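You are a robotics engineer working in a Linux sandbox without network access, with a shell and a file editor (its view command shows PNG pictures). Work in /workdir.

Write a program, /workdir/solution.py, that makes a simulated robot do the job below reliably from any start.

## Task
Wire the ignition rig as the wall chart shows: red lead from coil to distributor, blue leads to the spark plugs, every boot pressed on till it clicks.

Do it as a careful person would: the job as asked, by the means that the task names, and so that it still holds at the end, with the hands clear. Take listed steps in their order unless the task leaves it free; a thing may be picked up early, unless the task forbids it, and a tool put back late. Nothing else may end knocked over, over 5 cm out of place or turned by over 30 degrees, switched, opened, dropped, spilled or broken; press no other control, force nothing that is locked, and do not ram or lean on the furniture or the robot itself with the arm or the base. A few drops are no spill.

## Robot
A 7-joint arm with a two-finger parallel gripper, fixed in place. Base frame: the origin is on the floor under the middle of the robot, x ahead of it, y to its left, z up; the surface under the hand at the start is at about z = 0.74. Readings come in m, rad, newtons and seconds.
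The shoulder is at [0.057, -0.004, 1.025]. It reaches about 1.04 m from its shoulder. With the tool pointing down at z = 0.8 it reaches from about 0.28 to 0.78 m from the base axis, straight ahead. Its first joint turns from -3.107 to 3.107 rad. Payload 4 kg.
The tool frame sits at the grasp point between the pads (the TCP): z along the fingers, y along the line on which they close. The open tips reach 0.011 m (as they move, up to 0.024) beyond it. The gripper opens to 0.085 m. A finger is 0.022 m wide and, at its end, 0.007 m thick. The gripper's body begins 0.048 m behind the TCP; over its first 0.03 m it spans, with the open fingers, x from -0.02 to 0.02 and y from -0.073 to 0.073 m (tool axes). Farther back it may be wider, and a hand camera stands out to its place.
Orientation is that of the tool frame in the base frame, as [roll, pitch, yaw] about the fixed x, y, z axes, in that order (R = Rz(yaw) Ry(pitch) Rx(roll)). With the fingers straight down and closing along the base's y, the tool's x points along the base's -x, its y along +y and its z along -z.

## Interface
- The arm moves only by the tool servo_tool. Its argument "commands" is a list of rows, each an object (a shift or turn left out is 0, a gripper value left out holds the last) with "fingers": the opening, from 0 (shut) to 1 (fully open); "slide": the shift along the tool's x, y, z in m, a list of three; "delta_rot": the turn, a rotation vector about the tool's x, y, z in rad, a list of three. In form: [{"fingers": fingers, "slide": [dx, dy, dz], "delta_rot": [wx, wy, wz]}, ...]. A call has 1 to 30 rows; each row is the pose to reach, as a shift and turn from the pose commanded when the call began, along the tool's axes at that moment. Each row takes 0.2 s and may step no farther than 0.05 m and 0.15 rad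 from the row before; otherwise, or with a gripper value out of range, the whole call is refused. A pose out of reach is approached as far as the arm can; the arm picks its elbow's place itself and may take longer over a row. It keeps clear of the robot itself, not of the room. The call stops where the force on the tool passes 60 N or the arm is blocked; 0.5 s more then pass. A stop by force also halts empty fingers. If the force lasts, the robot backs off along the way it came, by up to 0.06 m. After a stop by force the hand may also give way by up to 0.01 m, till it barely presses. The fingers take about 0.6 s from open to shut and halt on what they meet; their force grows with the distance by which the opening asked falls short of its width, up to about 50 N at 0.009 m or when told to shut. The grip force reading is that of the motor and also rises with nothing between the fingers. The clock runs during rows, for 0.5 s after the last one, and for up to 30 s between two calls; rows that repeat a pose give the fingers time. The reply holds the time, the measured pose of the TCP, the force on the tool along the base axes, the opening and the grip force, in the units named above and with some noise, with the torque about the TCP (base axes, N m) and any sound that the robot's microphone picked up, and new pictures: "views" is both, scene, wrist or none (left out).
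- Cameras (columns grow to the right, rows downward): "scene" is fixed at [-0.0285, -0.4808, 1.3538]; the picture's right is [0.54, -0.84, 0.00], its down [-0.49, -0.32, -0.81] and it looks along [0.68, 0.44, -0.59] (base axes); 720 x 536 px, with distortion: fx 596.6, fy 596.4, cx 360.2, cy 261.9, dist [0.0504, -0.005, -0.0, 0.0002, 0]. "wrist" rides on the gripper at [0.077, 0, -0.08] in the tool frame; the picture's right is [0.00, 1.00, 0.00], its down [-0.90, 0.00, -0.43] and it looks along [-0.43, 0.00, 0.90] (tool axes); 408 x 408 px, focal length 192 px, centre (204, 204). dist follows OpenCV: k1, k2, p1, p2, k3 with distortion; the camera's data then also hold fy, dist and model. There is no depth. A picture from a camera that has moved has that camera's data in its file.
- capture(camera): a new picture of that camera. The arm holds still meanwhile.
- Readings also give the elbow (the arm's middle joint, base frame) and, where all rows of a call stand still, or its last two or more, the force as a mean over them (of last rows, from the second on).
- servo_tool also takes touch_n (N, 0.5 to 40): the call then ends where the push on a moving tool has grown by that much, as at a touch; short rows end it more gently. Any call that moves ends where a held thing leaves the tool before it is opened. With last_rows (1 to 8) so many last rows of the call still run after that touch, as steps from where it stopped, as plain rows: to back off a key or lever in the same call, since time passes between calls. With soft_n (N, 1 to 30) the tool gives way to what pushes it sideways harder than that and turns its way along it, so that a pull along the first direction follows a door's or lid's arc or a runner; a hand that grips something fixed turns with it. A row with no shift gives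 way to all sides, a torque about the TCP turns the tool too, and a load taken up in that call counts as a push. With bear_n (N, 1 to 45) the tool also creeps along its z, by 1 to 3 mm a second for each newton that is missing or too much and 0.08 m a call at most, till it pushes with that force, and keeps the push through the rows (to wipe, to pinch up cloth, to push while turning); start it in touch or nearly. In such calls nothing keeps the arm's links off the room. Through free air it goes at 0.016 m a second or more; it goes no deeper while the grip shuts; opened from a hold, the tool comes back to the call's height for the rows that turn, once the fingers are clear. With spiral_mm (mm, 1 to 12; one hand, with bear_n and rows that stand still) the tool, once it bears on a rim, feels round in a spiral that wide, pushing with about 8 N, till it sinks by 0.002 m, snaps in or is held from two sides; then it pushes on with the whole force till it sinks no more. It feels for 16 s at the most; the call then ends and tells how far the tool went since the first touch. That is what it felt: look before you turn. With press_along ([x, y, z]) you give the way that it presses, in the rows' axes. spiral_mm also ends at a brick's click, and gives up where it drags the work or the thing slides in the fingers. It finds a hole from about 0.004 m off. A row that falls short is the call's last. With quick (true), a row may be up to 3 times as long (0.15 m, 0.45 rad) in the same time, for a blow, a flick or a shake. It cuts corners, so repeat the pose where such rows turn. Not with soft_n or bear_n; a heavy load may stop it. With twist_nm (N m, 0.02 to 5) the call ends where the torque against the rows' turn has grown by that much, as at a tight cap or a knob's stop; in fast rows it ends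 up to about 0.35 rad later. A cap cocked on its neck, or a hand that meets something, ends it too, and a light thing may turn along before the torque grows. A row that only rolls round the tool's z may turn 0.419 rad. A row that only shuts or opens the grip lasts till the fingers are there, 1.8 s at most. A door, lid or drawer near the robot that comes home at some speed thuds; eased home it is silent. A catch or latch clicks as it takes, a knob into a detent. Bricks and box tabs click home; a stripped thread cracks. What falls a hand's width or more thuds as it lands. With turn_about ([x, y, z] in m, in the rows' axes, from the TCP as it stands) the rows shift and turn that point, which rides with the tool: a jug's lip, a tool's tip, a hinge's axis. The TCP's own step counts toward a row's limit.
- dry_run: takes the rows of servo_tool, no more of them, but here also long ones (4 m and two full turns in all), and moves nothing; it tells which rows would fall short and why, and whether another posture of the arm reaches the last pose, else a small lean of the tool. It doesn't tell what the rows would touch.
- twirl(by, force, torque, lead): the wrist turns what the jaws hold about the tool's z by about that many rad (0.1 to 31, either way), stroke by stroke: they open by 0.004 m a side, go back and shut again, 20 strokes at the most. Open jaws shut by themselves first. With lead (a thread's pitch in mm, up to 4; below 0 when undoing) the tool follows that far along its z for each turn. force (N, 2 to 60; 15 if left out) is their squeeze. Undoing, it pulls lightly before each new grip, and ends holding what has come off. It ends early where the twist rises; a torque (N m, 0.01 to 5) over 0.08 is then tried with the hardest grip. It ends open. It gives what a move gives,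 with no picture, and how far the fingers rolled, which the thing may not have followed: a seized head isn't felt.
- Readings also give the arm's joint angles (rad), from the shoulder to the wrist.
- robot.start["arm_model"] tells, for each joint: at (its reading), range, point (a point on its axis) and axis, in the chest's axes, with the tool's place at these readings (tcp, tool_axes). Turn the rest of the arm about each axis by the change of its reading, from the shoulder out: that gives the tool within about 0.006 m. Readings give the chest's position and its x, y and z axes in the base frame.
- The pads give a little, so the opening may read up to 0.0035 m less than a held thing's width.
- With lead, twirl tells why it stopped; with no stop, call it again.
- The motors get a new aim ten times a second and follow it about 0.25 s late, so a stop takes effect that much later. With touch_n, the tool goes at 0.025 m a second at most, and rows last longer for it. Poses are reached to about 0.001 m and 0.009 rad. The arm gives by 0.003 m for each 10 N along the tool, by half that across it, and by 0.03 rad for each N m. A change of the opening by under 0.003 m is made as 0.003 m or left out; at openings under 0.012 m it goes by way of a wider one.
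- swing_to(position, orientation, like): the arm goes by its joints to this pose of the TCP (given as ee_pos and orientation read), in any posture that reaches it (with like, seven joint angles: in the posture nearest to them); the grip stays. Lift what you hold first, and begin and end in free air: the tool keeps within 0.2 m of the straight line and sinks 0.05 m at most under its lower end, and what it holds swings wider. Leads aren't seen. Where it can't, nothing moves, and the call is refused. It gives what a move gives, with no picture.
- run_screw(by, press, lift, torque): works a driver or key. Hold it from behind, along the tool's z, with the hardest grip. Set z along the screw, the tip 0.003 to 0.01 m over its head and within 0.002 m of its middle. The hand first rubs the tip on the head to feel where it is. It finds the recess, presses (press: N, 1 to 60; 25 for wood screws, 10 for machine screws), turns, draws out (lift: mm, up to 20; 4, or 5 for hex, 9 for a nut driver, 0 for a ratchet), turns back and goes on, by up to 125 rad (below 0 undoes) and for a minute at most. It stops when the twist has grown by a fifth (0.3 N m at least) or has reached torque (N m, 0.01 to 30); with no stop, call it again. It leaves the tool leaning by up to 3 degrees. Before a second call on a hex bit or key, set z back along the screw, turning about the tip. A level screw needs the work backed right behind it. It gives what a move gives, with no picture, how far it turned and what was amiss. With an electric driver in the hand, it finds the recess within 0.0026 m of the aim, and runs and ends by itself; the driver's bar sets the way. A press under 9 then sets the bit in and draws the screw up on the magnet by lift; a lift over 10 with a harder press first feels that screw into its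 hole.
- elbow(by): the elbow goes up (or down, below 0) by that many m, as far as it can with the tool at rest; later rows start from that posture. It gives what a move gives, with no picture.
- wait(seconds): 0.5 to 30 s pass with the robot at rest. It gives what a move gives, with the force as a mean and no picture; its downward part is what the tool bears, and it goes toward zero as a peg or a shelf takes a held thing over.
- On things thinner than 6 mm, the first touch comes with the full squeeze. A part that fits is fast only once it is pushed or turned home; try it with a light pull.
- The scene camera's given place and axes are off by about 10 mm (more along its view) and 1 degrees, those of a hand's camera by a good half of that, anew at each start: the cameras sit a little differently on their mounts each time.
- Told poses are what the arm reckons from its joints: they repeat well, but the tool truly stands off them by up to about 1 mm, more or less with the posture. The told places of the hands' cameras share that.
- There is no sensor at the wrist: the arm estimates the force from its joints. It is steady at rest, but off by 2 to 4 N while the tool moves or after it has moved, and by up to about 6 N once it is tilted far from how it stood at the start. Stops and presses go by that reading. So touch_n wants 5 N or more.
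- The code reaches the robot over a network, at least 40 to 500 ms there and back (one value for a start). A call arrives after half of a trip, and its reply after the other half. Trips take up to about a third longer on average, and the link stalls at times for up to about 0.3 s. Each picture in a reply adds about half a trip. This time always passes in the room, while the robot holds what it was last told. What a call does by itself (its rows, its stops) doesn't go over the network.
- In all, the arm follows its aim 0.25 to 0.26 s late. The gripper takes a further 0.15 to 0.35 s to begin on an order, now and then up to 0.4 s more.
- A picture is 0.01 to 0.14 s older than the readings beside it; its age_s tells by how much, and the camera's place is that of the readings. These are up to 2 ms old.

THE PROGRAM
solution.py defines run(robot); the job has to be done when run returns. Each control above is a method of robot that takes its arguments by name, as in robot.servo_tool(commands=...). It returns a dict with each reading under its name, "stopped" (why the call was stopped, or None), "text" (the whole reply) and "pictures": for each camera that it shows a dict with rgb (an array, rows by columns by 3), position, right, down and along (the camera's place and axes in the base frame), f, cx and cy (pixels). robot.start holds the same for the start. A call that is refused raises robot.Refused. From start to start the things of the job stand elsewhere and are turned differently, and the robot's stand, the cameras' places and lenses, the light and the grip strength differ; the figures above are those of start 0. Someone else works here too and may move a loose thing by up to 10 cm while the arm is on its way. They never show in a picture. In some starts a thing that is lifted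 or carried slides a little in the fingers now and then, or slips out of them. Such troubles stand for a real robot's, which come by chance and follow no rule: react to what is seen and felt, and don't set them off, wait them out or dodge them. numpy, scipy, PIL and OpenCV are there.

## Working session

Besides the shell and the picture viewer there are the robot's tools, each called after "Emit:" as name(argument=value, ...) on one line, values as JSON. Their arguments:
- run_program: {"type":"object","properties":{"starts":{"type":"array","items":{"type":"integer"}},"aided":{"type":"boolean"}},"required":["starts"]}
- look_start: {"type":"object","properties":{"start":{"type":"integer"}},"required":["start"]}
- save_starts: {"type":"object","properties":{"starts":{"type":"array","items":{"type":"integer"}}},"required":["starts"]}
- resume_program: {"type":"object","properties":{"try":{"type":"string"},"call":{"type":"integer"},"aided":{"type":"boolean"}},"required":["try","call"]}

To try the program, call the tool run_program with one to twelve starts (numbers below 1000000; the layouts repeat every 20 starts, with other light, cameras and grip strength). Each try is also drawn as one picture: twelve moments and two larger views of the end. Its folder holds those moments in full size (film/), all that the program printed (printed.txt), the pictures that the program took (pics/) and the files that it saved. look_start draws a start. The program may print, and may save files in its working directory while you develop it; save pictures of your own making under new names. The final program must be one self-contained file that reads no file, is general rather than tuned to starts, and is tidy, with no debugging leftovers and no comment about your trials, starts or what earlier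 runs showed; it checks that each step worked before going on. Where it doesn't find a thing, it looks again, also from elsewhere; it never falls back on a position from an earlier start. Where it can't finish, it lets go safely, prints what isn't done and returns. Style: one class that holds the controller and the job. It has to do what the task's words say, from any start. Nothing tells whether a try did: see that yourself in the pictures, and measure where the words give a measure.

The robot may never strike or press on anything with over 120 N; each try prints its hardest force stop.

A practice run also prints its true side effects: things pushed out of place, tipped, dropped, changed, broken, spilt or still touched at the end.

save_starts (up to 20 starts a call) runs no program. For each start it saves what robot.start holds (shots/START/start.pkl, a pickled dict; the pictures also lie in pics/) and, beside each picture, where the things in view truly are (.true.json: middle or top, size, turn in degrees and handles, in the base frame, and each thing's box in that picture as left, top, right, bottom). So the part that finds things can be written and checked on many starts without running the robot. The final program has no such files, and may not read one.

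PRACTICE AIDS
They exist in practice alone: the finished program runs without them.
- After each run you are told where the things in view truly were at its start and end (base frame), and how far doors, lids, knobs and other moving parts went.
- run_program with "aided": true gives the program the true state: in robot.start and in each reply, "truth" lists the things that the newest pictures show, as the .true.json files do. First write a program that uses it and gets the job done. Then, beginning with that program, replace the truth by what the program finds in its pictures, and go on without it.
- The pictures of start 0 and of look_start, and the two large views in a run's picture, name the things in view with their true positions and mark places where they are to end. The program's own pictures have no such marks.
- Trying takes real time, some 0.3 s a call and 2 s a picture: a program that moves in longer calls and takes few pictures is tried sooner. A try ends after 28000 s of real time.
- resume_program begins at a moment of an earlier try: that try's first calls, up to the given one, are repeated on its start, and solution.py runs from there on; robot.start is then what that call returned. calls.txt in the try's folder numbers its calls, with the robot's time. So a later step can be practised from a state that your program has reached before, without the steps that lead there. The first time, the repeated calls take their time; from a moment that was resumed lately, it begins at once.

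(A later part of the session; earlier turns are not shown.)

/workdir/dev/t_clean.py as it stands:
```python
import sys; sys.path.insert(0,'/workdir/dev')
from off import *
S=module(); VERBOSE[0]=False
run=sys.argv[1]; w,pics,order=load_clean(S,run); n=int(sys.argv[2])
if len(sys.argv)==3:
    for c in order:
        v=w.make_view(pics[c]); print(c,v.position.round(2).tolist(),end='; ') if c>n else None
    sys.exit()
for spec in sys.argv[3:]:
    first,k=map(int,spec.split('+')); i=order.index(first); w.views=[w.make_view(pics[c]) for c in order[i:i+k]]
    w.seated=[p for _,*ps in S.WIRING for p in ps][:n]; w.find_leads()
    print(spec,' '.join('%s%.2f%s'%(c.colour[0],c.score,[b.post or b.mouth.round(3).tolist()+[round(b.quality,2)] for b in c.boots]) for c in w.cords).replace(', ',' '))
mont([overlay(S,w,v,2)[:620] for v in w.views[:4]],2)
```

```bash
cd /workdir && python dev/t_clean.py 030_start130 9 474+6 493+6 513+6 534+6 560+6 579+6 627+6 655+6 673+6 700+6 609+6
```

```text
474+6 r0.52['coil' 'centre tower'] b0.53['tower 1' 'plug 1'] b0.50['tower 2' 'plug 2'] b0.53['tower 3' 'plug 3'] b0.38['tower 4' [0.13 -0.017 0.779 -0.26]]
493+6 r0.51['coil' 'centre tower'] b0.04['tower 1' 'plug 1'] b0.59['tower 2' 'plug 2'] b0.44['tower 3' 'plug 3'] b0.42['tower 4' [0.035 -0.037 0.784 -0.44]]
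513+6 r0.50['coil' 'centre tower'] b0.58['tower 1' 'plug 1'] b0.43['tower 2' 'plug 2'] b0.48['tower 3' 'plug 3'] b0.51['tower 4' [0.086 -0.021 0.775 -0.18]]
534+6 r0.51['coil' 'centre tower'] b0.57['tower 1' 'plug 1'] b0.58['tower 2' 'plug 2'] b0.60['tower 3' 'plug 3'] b0.47['tower 4' [0.207 0.012 0.782 -0.17]]
560+6 r0.51['coil' 'centre tower'] b0.60['tower 1' 'plug 1'] b0.64['tower 2' 'plug 2'] b0.62['tower 3' 'plug 3'] b0.48['tower 4' [0.154 0.018 0.766 -0.51]]
579+6 r0.40['coil' 'centre tower'] b0.57['tower 1' 'plug 1'] b0.59['tower 2' 'plug 2'] b0.61['tower 3' 'plug 3'] b0.46['tower 4' [0.137 -0.001 0.765 -0.07]]
627+6 r0.53['coil' 'centre tower'] b0.61['tower 1' 'plug 1'] b0.60['tower 2' 'plug 2'] b0.58['tower 3' 'plug 3'] b0.46['tower 4' [0.15 0.012 0.766 -0.04]]
655+6 r0.44['coil' 'centre tower'] b0.63['tower 1' 'plug 1'] b0.57['tower 2' 'plug 2'] b0.62['tower 3' 'plug 3'] b0.49['tower 4' [0.201 0.013 0.777 -0.18]]
673+6 r0.43['coil' 'centre tower'] b0.55['tower 1' 'plug 1'] b0.51['tower 2' 'plug 2'] b0.58['tower 3' 'plug 3'] b0.45['tower 4' [0.049 -0.024 0.751 -0.19]]
700+6 r0.53['coil' 'centre tower'] b0.58['tower 1' 'plug 1'] b0.53['tower 2' 'plug 2'] b0.60['tower 3' 'plug 3'] b0.56['tower 4' [0.091 0.049 0.757 0.65]]
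609+6 r0.49['coil' 'centre tower'] b0.39['tower 1' 'plug 1'] b0.52['tower 2' 'plug 2'] b0.53['tower 3' 'plug 3'] b0.48['tower 4' [0.055 0.003 0.814 0.17]]
```

View /tmp/m.png

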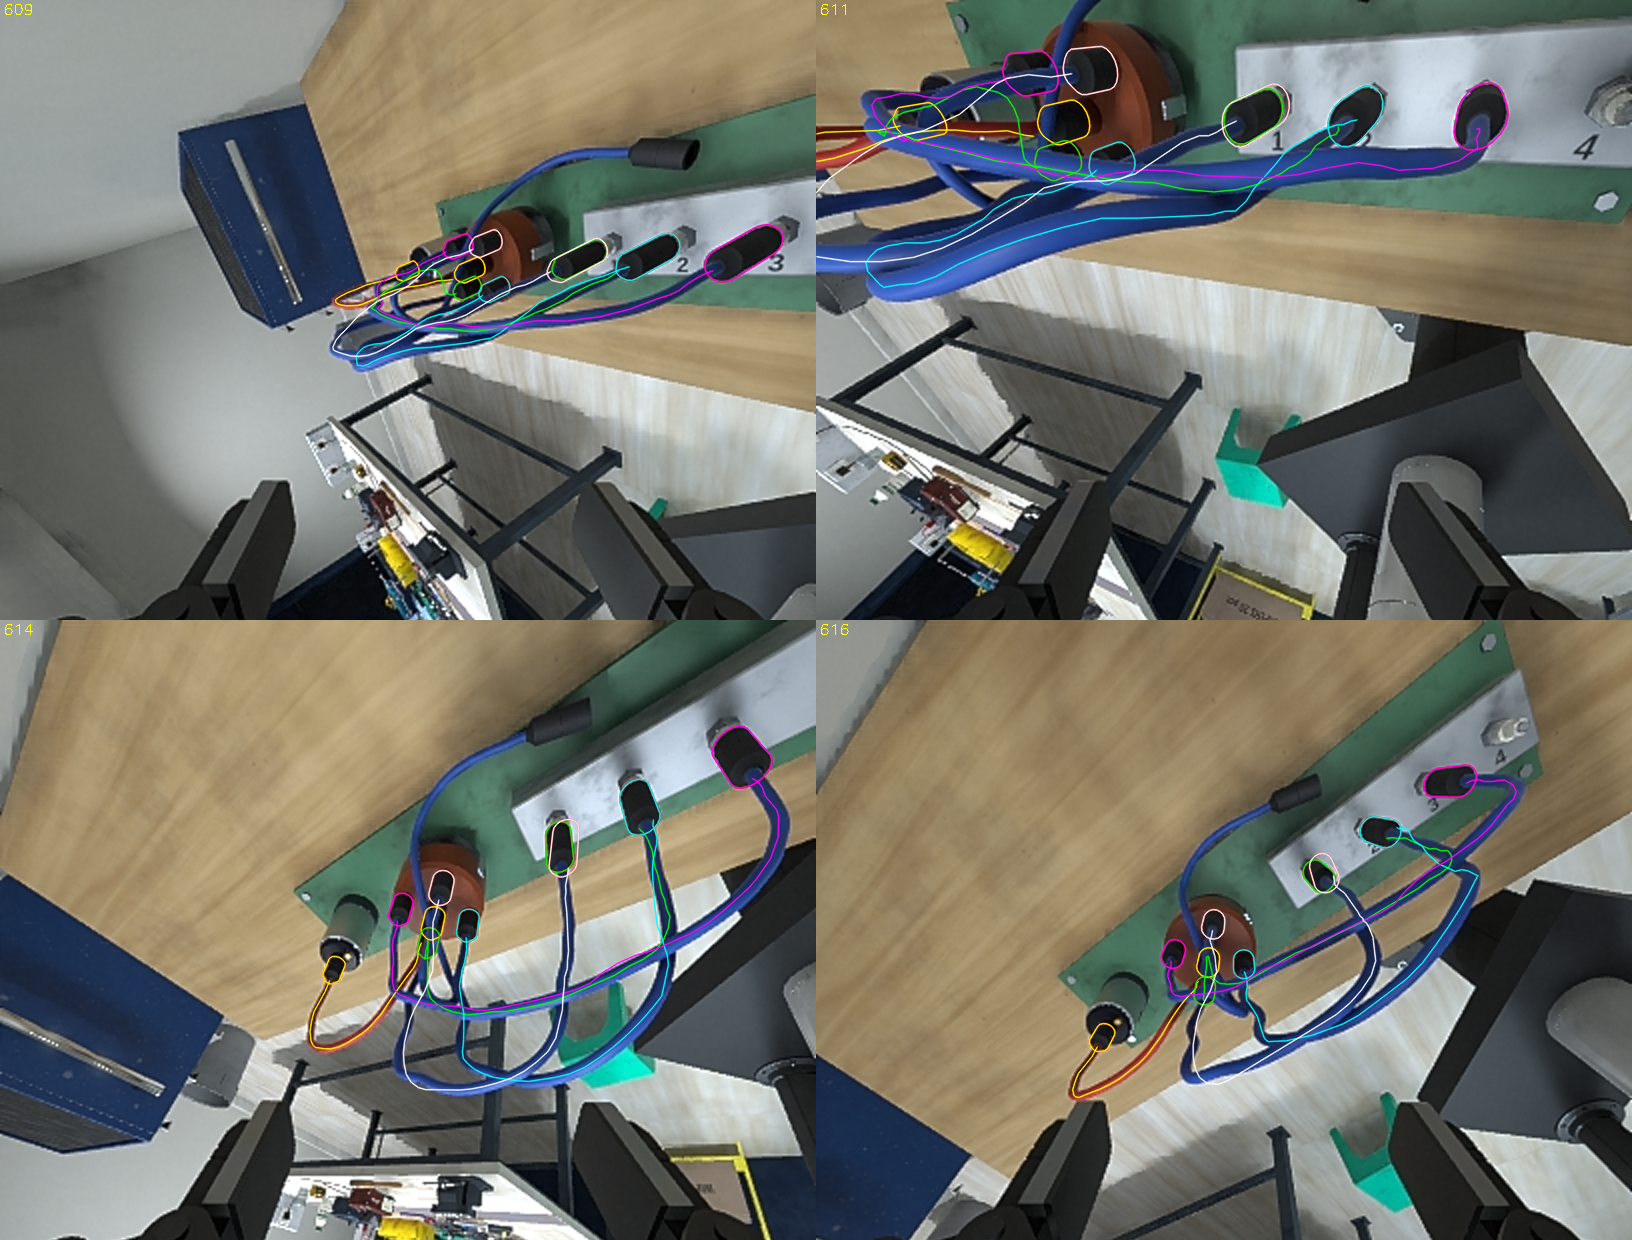

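```bash
cd /workdir && md5sum solution.py dev/solution_030.py && wc -l src/*.py && cat src/d_leads.py
```

```text
0c321eff899d39ecfcc85b44a1c8314d  solution.py
0c321eff899d39ecfcc85b44a1c8314d  dev/solution_030.py
   257 src/a_head.py
   287 src/b_motion.py
   228 src/c_calib.py
   288 src/d_leads.py
    42 src/debug.py
   280 src/e_handle.py
   181 src/f_room.py
   147 src/z_job.py
    13 src/z_survey.py
    17 src/z_test.py
  1740 total

    # ------------------------------------------------------------------ seeing the leads

    def measure_light(self):
        """The gains that turn the bench's wood into its nominal colour."""
        points = grid(np.arange(-0.45, 0.45, 0.01), np.r_[-0.11:-0.08:0.01, 0.08:0.28:0.01], [BENCH_TOP])
        colours = []
        for view in self.views:
            pixels = project(view, points)[0]
            colours.append(sample(view.picture["rgb"], pixels[(pixels > 1).all(1) & (pixels < [406, CLEAR_ROWS]).all(1)]))
        self.gains = np.float32(WOOD / np.median(np.vstack(colours), axis=0))

    def segment(self, view):
        """Give a view, at twice its size, its brightness and for each colour the depth inside that colour's patches."""
        if hasattr(view, "maps"):
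            return
        colour = cv2.GaussianBlur(view.picture["rgb"] * self.gains, (0, 0), 0.4)
        red, green, blue = cv2.split(cv2.resize(colour, None, fx=2, fy=2, interpolation=cv2.INTER_CUBIC))
        value = np.maximum(np.maximum(red, green), blue)
        warm, greenish = (red - blue) / (red + 0.1), (green - (red + blue) / 2) / (green + 0.1)
        bluish, reddish = (blue - (red + green) / 2) / (blue + 0.1), (red - green) / (red + 0.1)

        grey = (warm < 0.22) & (greenish < 0.1) & (bluish < 0.17)
        lower = (grey & (value < 0.72) | (value < 0.25)).astype(np.uint8)
        lower[:2 * CLEAR_ROWS - 40] = 0
        labels = cv2.connectedComponents(cv2.morphologyEx(lower, cv2.MORPH_OPEN, np.ones((5, 5))))[1]
        hand = np.isin(labels, labels[-1][labels[-1] > 0])
        free = cv2.dilate(hand.astype(np.uint8), np.ones((15, 15))) == 0
        rig = self.silhouette(view, [(radius + 0.002) * RING[:, None] + [(x, y, BOXES[0][3]), (x, y, top)]
                                     for x, y, radius, top in DRUMS])
        left, right, half, top = BOXES[1]
        block = self.silhouette(view, [grid((left, right), (-half, half), (BOXES[0][3], top))])
        rays = np.c_[(grid(*[np.arange(204) * 2.0] * 2)[:, ::-1] - view.centre) / view.f, np.ones(204 ** 2)] @ view.axes
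        ground = view.position + rays * (BENCH_TOP - view.position[2]) / np.minimum(rays[:, 2:], -1e-3)
        on_bench = (abs(ground[:, 0]) < BENCH_END + 0.01) & (ground[:, 1] > self.front) & (ground[:, 1] < self.wall + 0.1)
        on_bench = cv2.resize(on_bench.astype(np.uint8).reshape(204, 204), value.shape) > 0

        faint = (cv2.morphologyEx(bluish, cv2.MORPH_TOPHAT, np.ones((15, 15))) > 0.3) & (bluish > 0.02) & (value > 0.58)
        dark = (warm < np.interp(value, (0.3, 0.55), (0.22, 0.29))) & (greenish < 0.1) & (bluish < 0.2) & (value < 0.62)
        masks = {"blue": (bluish > 0.17) & (value > 0.38) | faint, "red": reddish > np.where(rig, 0.53, 0.35), "dark": dark}
        lead = cv2.dilate((masks["blue"] | masks["red"] | dark).astype(np.uint8), np.ones((3, 3))) > 0
        against = np.float32(free * np.where(rig | block, 0.05, np.where(lead, 0.15, 1.0)))
        view.maps = {}
        for name, mask in masks.items():
            inside, outside = (cv2.distanceTransform(m.astype(np.uint8), cv2.DIST_L2, 3) for m in (mask, ~mask))
            trust = np.float32(free & on_bench & ~rig if name == "dark" else free)
            view.maps[name] = np.int16(100 * cv2.merge([(inside - outside).clip(-99, 99) / 2, trust, against]))
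        view.edges = np.int16(1000 * cv2.merge([value, cv2.dilate(np.float32(dark), np.ones((3, 3))), np.float32(free)]))

    @staticmethod
    def silhouette(view, bodies):
        """The pixels, at twice the view's size, that these convex bodies cover."""
        image = np.zeros((816, 816), np.uint8)
        for corners in bodies:
            pixels, depth = project(view, corners.reshape(-1, 3))
            if depth.min() > 0.01:
                cv2.fillConvexPoly(image, cv2.convexHull(np.int32(2 * pixels + 1)), 1)
        return image > 0

    def evidence(self, points, colour, radius, views=None):
        """How well the views agree that a body of this colour and radius is centred on each point: 1 at best.

        A view says nothing of points that the bench hides from it.
        """
        total, weight = np.zeros(points.shape[:-1]), np.full(points.shape[:-1], 0.7)
        low = hangs(points)
        for view in views or self.views:
            self.segment(view)
            pixels, depth = project(view, points)
            inside, trust, against = np.moveaxis(sample(view.maps[colour], 2 * pixels + 0.5), -1, 0) / np.float32(100)
            share = np.where(inside > 0, trust, against)
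            rays = view.position - points[low]
            share[low] *= points[low][:, 1] + rays[:, 1] / rays[:, 2] * (BENCH_TOP - points[low][:, 2]) < self.front
            total += share * np.clip(inside * depth / view.f / radius, -2.5, 1)
            weight += share
        return total / weight

    def spot_boots(self):
        """Likely boots: dark bodies with a cord at one end."""
        points = grid(np.arange(-0.62, BENCH_END, 0.005), np.arange(self.front - 0.02, self.wall, 0.005),
                      np.arange(0.7495, 0.9, 0.005))
        for view in self.views:
            points = points[self.evidence(points, "dark", 0.007, [view]) > -0.4]
        worth = self.evidence(points, "dark", 0.007)
        keep = (worth > 0.25) & (self.furniture_distance(points) > 0.004)
        points, worth = points[keep], worth[keep]
        axes = np.vstack([heading(np.linspace(0, 2 * np.pi, max(1, int(36 * np.cos(slope))), endpoint=False)) * np.cos(slope)
                          + np.sin(slope) * UP for slope in np.radians(np.arange(-90, 46, 15))])
        centres = []
        while len(points) and len(centres) < 700:
            centres.append(points[worth.argmax()])
            keep = np.linalg.norm(points - centres[-1], axis=1) > 0.0052
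            points, worth = points[keep], worth[keep]
        if not centres:
            return []
        line = np.array(centres)[:, None, None] + axes[:, None] * np.array([-0.032, -0.024, -0.017, -0.004, 0.01])[:, None]
        body = self.evidence(line[:, :, 3:], "dark", 0.007).min(-1)
        stubs = np.array([self.evidence(line[:, :, :3], colour, CORD_RADIUS).mean(-1) for colour in CORD_LENGTH])
        worth = np.minimum(stubs.max(0), 0.6) + np.minimum(body, 0.6)
        worth[np.minimum(stubs.max(0), body) < 0.05] = 0
        found = []
        for _ in range(30):
            if worth.max() < 0.4:
                break
            i, j = np.unravel_index(worth.argmax(), worth.shape)
            colour = list(CORD_LENGTH)[stubs[:, i, j].argmax()]
            tail = centres[i] - 0.0125 * axes[j]
            worth[np.linalg.norm(line[:, :, 2] - line[i, j, 2], axis=-1) < 0.012] = 0
            boot = max((self.fit_boot(Record(mouth=tail + length * axes[j], axis=axes[j], length=length, post=None))
                        for length in ((SHORT, LONG) if colour == "blue" else (SHORT,))), key=lambda fitted: fitted.quality)
            if boot.quality > 0.3:
                found.append((colour, boot))
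        return found

    def overlap(self, boot, other):
        return np.linalg.norm(self.boot_core(boot)[:, None] - self.boot_core(other), axis=-1).min() < 0.011

    def outline(self, boot, view, gate):
        """Points of a boot's outline in a view, their outward normals, and the edges found near them."""
        stations = [(0.0, BOOT_RADIUS), (boot.length - 0.006, BOOT_RADIUS), (boot.length, 0.0055)]
        ring = RING @ frame(boot.axis, [0.3, 0.5, 0.8]).T
        corners = np.vstack([boot.mouth - back * boot.axis + radius * ring for back, radius in stations])
        pixels, depth = project(view, corners)
        if depth.min() < 0.04 or pixels.max(0).min() < 0 or pixels.min() > 408:
            return None
        self.segment(view)
        hull = cv2.convexHull(np.float32(pixels), returnPoints=False)[:, 0]
        loop = resample(corners[np.r_[hull, hull[0]]], 0.0025)
        points, pixels = (loop[1:] + loop[:-1]) / 2, project(view, loop)[0]
        normals = unit(np.diff(pixels, axis=0))[:, ::-1] * [1, -1]
        pixels = project(view, points)[0]
        normals *= np.sign(dot(normals, pixels - pixels.mean(0)))[:, None]
        reach = max(1.5, gate * view.f / depth.mean())
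        steps = np.arange(-reach - 1, reach + 1.01, 0.25)
        across = pixels[:, None] + steps[:, None] * normals[:, None]
        value, dark, free = np.moveaxis(sample(view.edges, 2 * across + 0.5), -1, 0) / 1000
        nearness = 1 - 0.4 * (steps[4:-4] / reach) ** 2
        rise = (value[:, 6:-2] - value[:, 2:-6]) / (value[:, :-8] + 0.25) * dark[:, :-8] * nearness
        best = rise.argmax(1)
        rows = np.arange(len(points))
        open_view = free.min(1) > 0.5
        found = open_view & (rise[rows, best] > 0.16) & (best > 0) & (best < rise.shape[1] - 1)
        return Record(view=view, points=points[found], normals=normals[found], scale=depth.mean() / view.f,
                      edges=(pixels + steps[4:-4][best, None] * normals)[found], count=open_view.sum())

    def fit_boot(self, boot, views=None, gates=(0.007, 0.005, 0.003, 0.002)):
        """Move a boot until its outline lies on the edges in the views. Its quality is the share that does."""
        boot, prior = Record(**vars(boot)), np.diag(np.array([0.004] * 3 + [0.15] * 2 + [0.0002]) ** -2)
        for gate in gates:
            outlines = [found for found in (self.outline(boot, view, gate) for view in views or self.views) if found]
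            middle, sides = boot.mouth - boot.axis * boot.length / 2, frame(boot.axis, [0.3, 0.5, 0.8])[:, :2]
            slopes, misses, noise = [np.zeros((0, 6))], [[]], [[]]
            for found in outlines:
                pixels, depth = project(found.view, found.points)
                pull = np.c_[found.normals, -dot(found.normals, pixels - found.view.centre) / found.view.f] @ found.view.axes
                stretch = np.linalg.norm(pull, axis=1)
                pull /= stretch[:, None]
                slopes.append(np.c_[pull, np.cross(found.points - middle, pull) @ sides, np.ones(len(pull))])
                misses.append(dot(found.normals, found.edges - pixels) * depth / found.view.f / stretch)
                noise.append(np.full(len(pull), 0.0003 + 0.3 * found.scale))
            slopes, misses, noise = np.vstack(slopes), np.concatenate(misses), np.concatenate(noise)
            rims = boot.mouth - np.outer((0, boot.length - 0.006), boot.axis) - BOOT_RADIUS * frame(boot.axis, UP + 1e-6)[:, 0]
            lifts = np.c_[[UP, UP], np.cross(rims - middle, UP) @ sides, [0, 0]]
            sunk = np.where(rims[:, 1] > self.front, BENCH_TOP - 0.0005 - rims[:, 2], -1)
            step, left, resting = np.zeros(6), misses, sunk > 0
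            for _ in range(5):
                weights = 1 / (noise ** 2 + (gate / 6) ** 2 + left ** 2)
                knowledge = slopes.T @ (slopes * weights[:, None]) + prior
                support = 1e9 * lifts.T * resting
                step = np.linalg.solve(knowledge + support @ lifts, slopes.T @ (weights * misses) + support @ sunk)
                left, resting = misses - slopes @ step, sunk > lifts @ step
            boot.axis = turn(sides @ step[3:5]) @ boot.axis
            boot.mouth = middle + step[:3] + boot.axis * boot.length / 2
        boot.doubt = np.sqrt(np.linalg.eigvalsh(np.linalg.inv(knowledge)[:3, :3])[-1])
        boot.quality = (abs(left) < 1.5 * noise).sum() / (sum(found.count for found in outlines) + 10)
        *inside, beyond = self.evidence(boot.mouth + np.outer((-0.015, -0.007, 0.005), boot.axis), "dark", 0.005, views)
        boot.quality -= 0.4 * (max(beyond + 0.3, 0) + max(0.3 - min(inside), 0)) + 150 * max(boot.doubt - 0.0012, 0)
        return boot

    def trace(self, colour, boot, taken, goal=None):
        """Follow the cord from a boot's tail to its other boot, which may be known, keeping off what is taken."""
        step, length = 0.008, CORD_LENGTH[colour]
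        far_length = LONG if colour == "blue" and boot.length == SHORT else SHORT
        bends = np.vstack([np.zeros((1, 3))] + [angle * RING[first::3] for first, angle in ((0, 0.16), (1, 0.34), (2, 0.34))])
        points, ways, scores = (boot.mouth - boot.length * boot.axis)[None], -boot.axis[None], np.zeros(1)
        history, best, seated = [], None, self.seated_distance()
        for count in range(1, int(length / step) + 4):
            sides = frame(ways, [0.3, 0.5, 0.8])
            ways = unit(ways[:, None] + bends @ transposed(sides)).reshape(-1, 3)
            parents = np.repeat(np.arange(len(points)), len(bends))
            history.append([points, None])
            points = points[parents] + step * ways
            scores = (scores[:, None] - 2.0 * dot(bends, bends)).ravel() + self.evidence(points, colour, CORD_RADIUS)
            scores -= 300 * np.clip(0.0025 + np.where(points[:, 1] > self.front, BENCH_TOP, 0) - points[:, 2], 0, None)
            scores -= 250 * np.clip(0.005 - taken(points), 0, None) + hangs(points) * (1 + ways[:, 2])
            scores -= 300 * np.clip(-0.002 - rig_distance(points), 0, None)
            if goal:
                to_go = goal.mouth + (goal.length + min(0.04, max(length - count * step, 0))) * UP - points
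                scores -= 40 * np.clip(np.linalg.norm(to_go, axis=1) - max(length - 0.02 - count * step, 0.012), 0, None)
            order = np.argsort(-scores)
            cells = np.c_[np.floor(points[order] / 0.003), np.round(ways[order] * 1.5)] @ 1009.0 ** np.r_[0:3, -1, -1.3, -1.6]
            keep = order[np.sort(np.unique(cells, return_index=True)[1])[:220]]
            points, ways, scores = points[keep], ways[keep], scores[keep]
            history[-1][1] = parents[keep]
            if abs(count * step - length) < 0.025:
                body = points[:, None] + ways[:, None] * np.linspace(0.006, far_length - 0.006, 4)[:, None]
                mistaken = (goal is None) * (seated(body).min(1) < 0.012)
                worth = (scores / count * length / step + 6 * self.evidence(body, "dark", 0.007).mean(1) - 30 * mistaken
                         - ((count * step - length) / 0.014) ** 2) / (length / step + 6)
                if best is None or worth.max() > best[0]:
                    best = (worth.max(), count, worth.argmax(), points[worth.argmax()], ways[worth.argmax()])
        score, count, index, tail, way = best
        line = [tail]
        for earlier, parents in history[count - 1::-1]:
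            index = parents[index]
            line.append(earlier[index])
        far = Record(mouth=tail + far_length * way, axis=way, length=far_length, post=None)
        return Record(colour=colour, points=np.array(line[::-1]), boots=[boot, goal or far], score=score)

    def seated_boot(self, post):
        length, depth = (LONG, 0.0165) if "plug" in post else (SHORT, 0.0113)
        return Record(mouth=POSTS[post] - depth * UP, axis=-UP, length=length, post=post, quality=1.0)

    def seated_tail(self, post):
        seat = self.seated_boot(post)
        return seat.mouth + seat.length * UP

    def still_seated(self, colour, post):
        """Whether the views show a cord rising from where this post's boot should be."""
        cord = self.evidence(self.seated_tail(post) + np.outer((0.004, 0.008, 0.012), UP), colour, CORD_RADIUS)
        return cord.mean() > (-0.9 if self.check_due else -1.5)

    def lifts(self, colour, post):
        """How much too high the cord leaves a seated boot, in each close view from the side that shows it."""
        tail, heights, found = self.seated_tail(post), np.arange(-0.012, 0.018, 0.00025), []
        windows = np.arange(20, len(heights) - 20)[:, None] + np.arange(-20, 20)
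        for view in self.views:
            ray = view.position - tail
            flat = np.hypot(*ray[:2])
            pixels = project(view, tail + CORD_RADIUS * unit(ray * [1, 1, 0]) + heights[:, None] * UP)[0]
            self.segment(view)
            if flat < 0.9 * ray[2] or dot(ray, ray) > 0.002 * flat * view.f or sample(view.edges, 2 * pixels)[:, 2].min() < 500:
                continue
            rgb = (sample(np.float32(view.picture["rgb"]), pixels) * self.gains)[windows]
            tint = rgb @ ([-1, 0, 1] if colour == "blue" else [1, -1, 0])
            below, above = tint[:, :14].mean(1), tint[:, 26:].mean(1)
            likely = (rgb[:, :14].max(-1).mean(1) < 0.55) & (above > 0.15) & (below < 0.4 * above)
            jump = likely * (tint[:, 20:28].mean(1) - tint[:, 13:21].mean(1))
            if jump.max() > 0.05:
                found.append(heights[20 + jump.argmax()])
        return found

    def find_leads(self):
        """Build the picture of all five leads from the views at hand."""
        self.cords, self.guesses = [], []

        def taken():
            return self.cloud(resample(cord.points, 0.002) for cord in self.cords)

        def accept(cord):
            if cord.boots[1].post is None:
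                cord.boots[1] = self.fit_boot(cord.boots[1])
            self.cords.append(cord)

        anchors = [(colour, [self.seated_boot(post) for post in posts if post in self.seated]) for colour, *posts in WIRING]
        for colour, ends in sorted(anchors, key=lambda anchor: -len(anchor[1])):
            if ends:
                accept(self.trace(colour, ends[0], taken(), *ends[1:]))
        seeds = self.spot_boots()
        traces = []
        while True:
            known = [boot for cord in self.cords for boot in cord.boots]
            wanted = {colour: sum(row[0] == colour for row in WIRING) - sum(cord.colour == colour for cord in self.cords)
                      for colour in CORD_LENGTH}
            traces += [Record(colour=colour, boots=[boot], score=1.0 + boot.quality, made=-1) for colour, boot in seeds]
            seeds = []
            traces = [cord for cord in traces
                      if wanted[cord.colour] and not any(self.overlap(cord.boots[0], boot) for boot in known)]
            cord = max(traces, key=lambda cord: cord.score, default=None)
            if cord is None or cord.score < 0.1:
                break
            if cord.made < 0 or cord.made < len(self.cords) and (taken()(cord.points) < 0.004).sum() > 1:
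                vars(cord).update(vars(self.trace(cord.colour, cord.boots[0], taken())), made=len(self.cords))
                cord.score -= max(0.0, 0.6 - cord.boots[0].quality)
            else:
                accept(cord)
        self.boots = known + [cord.boots[0] for cord in traces]
        self.note("leads", [(c.colour, round(c.score, 2), [(b.post or round(b.quality, 2)) for b in c.boots]) for c in self.cords], len(self.boots))
```

```bash
cd /workdir && cat src/z_job.py && cat dev/t_clean.py
```

```text
    # ------------------------------------------------------------------ the job

    def survey(self):
        """Look the bench over until all five leads are seen well, and check the boots that have been pressed on."""
        bench = grid(np.arange(-0.45, 0.5, 0.1), np.arange(-0.06, 0.33, 0.09), [0.75])
        for attempt in range(4):
            if attempt % 2 == 0:
                points = [resample(cord.points, 0.07) for cord in self.cords] + [POSTS[post][None] for post in self.seated]
                points += [resample(line, 0.03 * len(self.guesses)) for line in self.guesses]
                points += [bench] * (len(self.cords) + bool(self.guesses) < len(WIRING))
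                self.views = []
                self.look(np.vstack(points), 6, ranges=(0.26, 0.45), margin=0.05, gap=FULL_GAP)
            else:
                self.look(np.vstack(weak), 2, ranges=(0.18, 0.35), margin=0.04)
            if not self.bench_measured:
                self.measure_bench()
            self.review()
            weak = [cord.points[::6] for cord in self.unfinished() if cord.score < (0.4 if cord.boots[0].post else 0.55)]
            weak += [boot.mouth[None] for cord in self.unfinished() for boot in cord.boots if boot.quality < 0.25]
            weak += [bench] * (len(self.cords) < len(WIRING))
            self.snap("survey")
            if not weak:
                break
        if self.check_due and self.seated:
            self.measure_seats()
            self.review()
        self.check_due = False

    def review(self):
        """Strike off the posts that have lost their boot, and find all leads anew."""
        self.seated = [post for colour, *posts in WIRING for post in posts
                       if post in self.seated and self.still_seated(colour, post)]
        self.raised = [post for post in self.raised if post in self.seated]
        self.find_leads()

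    def measure_seats(self):
        """Look at the seated boots from the side, to find those that do not stand right down on their posts."""
        unclear = self.seated
        for count in (4, 2, 2, 2):
            self.look(np.array([self.seated_tail(post) for post in unclear]), count, (0.14, 0.24), level=True, margin=0.04)
            lifts = {post: self.lifts(colour, post) for colour, *posts in WIRING for post in posts if post in self.seated}
            limit = DETENT / 2 + np.median(sum(lifts.values(), [0.0])).clip(-0.001, 0.001)
            unclear = [post for post, seen in lifts.items() if len(seen) < (4 if max(seen, default=0) > limit else 2)]
            if not unclear:
                break
        self.raised = [post for post, seen in lifts.items() if len(seen) > 1 and np.median(seen) > limit]
        self.note("lifts", round(1000 * limit, 1), {post: np.round(1000 * np.array(seen), 1).tolist() for post, seen in lifts.items()}, self.raised)
        self.snap("b")

    def fill(self, post, leads):
        """Put a boot of one of these leads on the post, or move a lead so that this gets easier."""
        def plan(cord, boot):
            grip = self.plan_pressing(cord, boot, post)
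            grip.weight = self.tangle(cord, boot).weight
            return grip

        def drawback(grip):
            """A lead that is dragged a long way to a front tower may slide off the bench with its other end."""
            drag = np.linalg.norm(other_boot(grip.cord, grip.end).mouth - POSTS[post]) - CORD_LENGTH[grip.cord.colour]
            return grip.risk + grip.weight + 2 * max(0.0, 0.6 - grip.end.quality) + 8 * max(drag - 0.04, 0) * (POSTS[post][1] < 0)

        def made_room(best):
            if best.excess + best.weight < 1.3 + 0.7 * self.detours:
                return False
            move = self.plan_move(plans)
            worth_it = move.gain > (0.3 * self.detours if best.risk < 7 + self.detours else -np.inf)
            if worth_it:
                self.relocate(move)
            return worth_it

        plans = [plan(cord, boot) for cord in leads for boot in self.ends_to_take(cord)]
        if not plans:
            raise Trouble("a lead was not found")
        best = min(plans, key=drawback)
        self.note("choice", best.end.mouth, [(round(p.excess, 1), round(p.weight, 1)) for p in plans])
        if made_room(best):
            return
        self.inspect(best.end)
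        expected = best.risk
        vars(best).update(vars(plan(best.cord, best.end)))
        if best.risk > expected + 1 and made_room(best):
            return
        if not np.isfinite(best.risk):
            raise Trouble("a boot cannot be taken")
        self.connect(best, post)

    def next_step(self):
        """Do the next thing that the wiring lacks. Tells whether there was one."""
        for colour, *posts in WIRING:
            raised = [post for post in posts if post in self.raised]
            if raised:
                self.press_home(raised[0])
                return True
            empty = [post for post in posts if post not in self.seated]
            if empty:
                begun = None if len(empty) == 2 else PARTNER[empty[0]]
                leads = [cord for cord in self.unfinished() if cord.colour == colour and cord.boots[0].post == begun]
                self.fill(empty[0], leads)
                return True
        return False

    def find_rig(self):
        """Look for the rig, from several places if need be. Tells whether it was found."""
        for attempt in range(5):
            try:
                self.locate_rig(attempt)
            except Trouble:
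                self.note("TROUBLE rig")
                continue
            return True
        return False

    def recover(self):
        """Lay down whatever the fingers hold and free the hand."""
        with suppress(Trouble):
            self.put_back()
        with suppress(Trouble):
            self.let_go()

    def work(self):
        if not self.find_rig():
            print("Not done: the rig was not found, so no lead is wired.")
            return
        setbacks, most, reason = 0, 0, "the steps ran out"
        for _ in range(50):
            try:
                self.survey()
                if not self.next_step():
                    break
            except Trouble as trouble:
                self.note("TROUBLE", trouble)
                self.snap("trouble")
                setbacks, reason = setbacks + 1, trouble
                self.recover()
            if len(self.seated) > most:
                setbacks, most = 0, len(self.seated)
            if setbacks > 7:
                break
        with suppress(Trouble):
            self.go_to_rest()
        left = ", ".join(post for post in POSTS if post not in self.seated or post in self.raised)
        print(f"Not done ({reason}): no boot is home on {left}." if left else "Done: all ten boots have clicked on.")


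def run(robot):
    IgnitionWirer(robot).work()
import sys; sys.path.insert(0,'/workdir/dev')
from off import *
S=module(); VERBOSE[0]=False
run=sys.argv[1]; w,pics,order=load_clean(S,run); n=int(sys.argv[2])
if len(sys.argv)==3:
    for c in order:
        v=w.make_view(pics[c]); print(c,v.position.round(2).tolist(),end='; ') if c>n else None
    sys.exit()
for spec in sys.argv[3:]:
    first,k=map(int,spec.split('+')); i=order.index(first); w.views=[w.make_view(pics[c]) for c in order[i:i+k]]
    w.seated=[p for _,*ps in S.WIRING for p in ps][:n]; w.find_leads()
    print(spec,' '.join('%s%.2f%s'%(c.colour[0],c.score,[b.post or b.mouth.round(3).tolist()+[round(b.quality,2)] for b in c.boots]) for c in w.cords).replace(', ',' '))
mont([overlay(S,w,v,2)[:620] for v in w.views[:4]],2)
```

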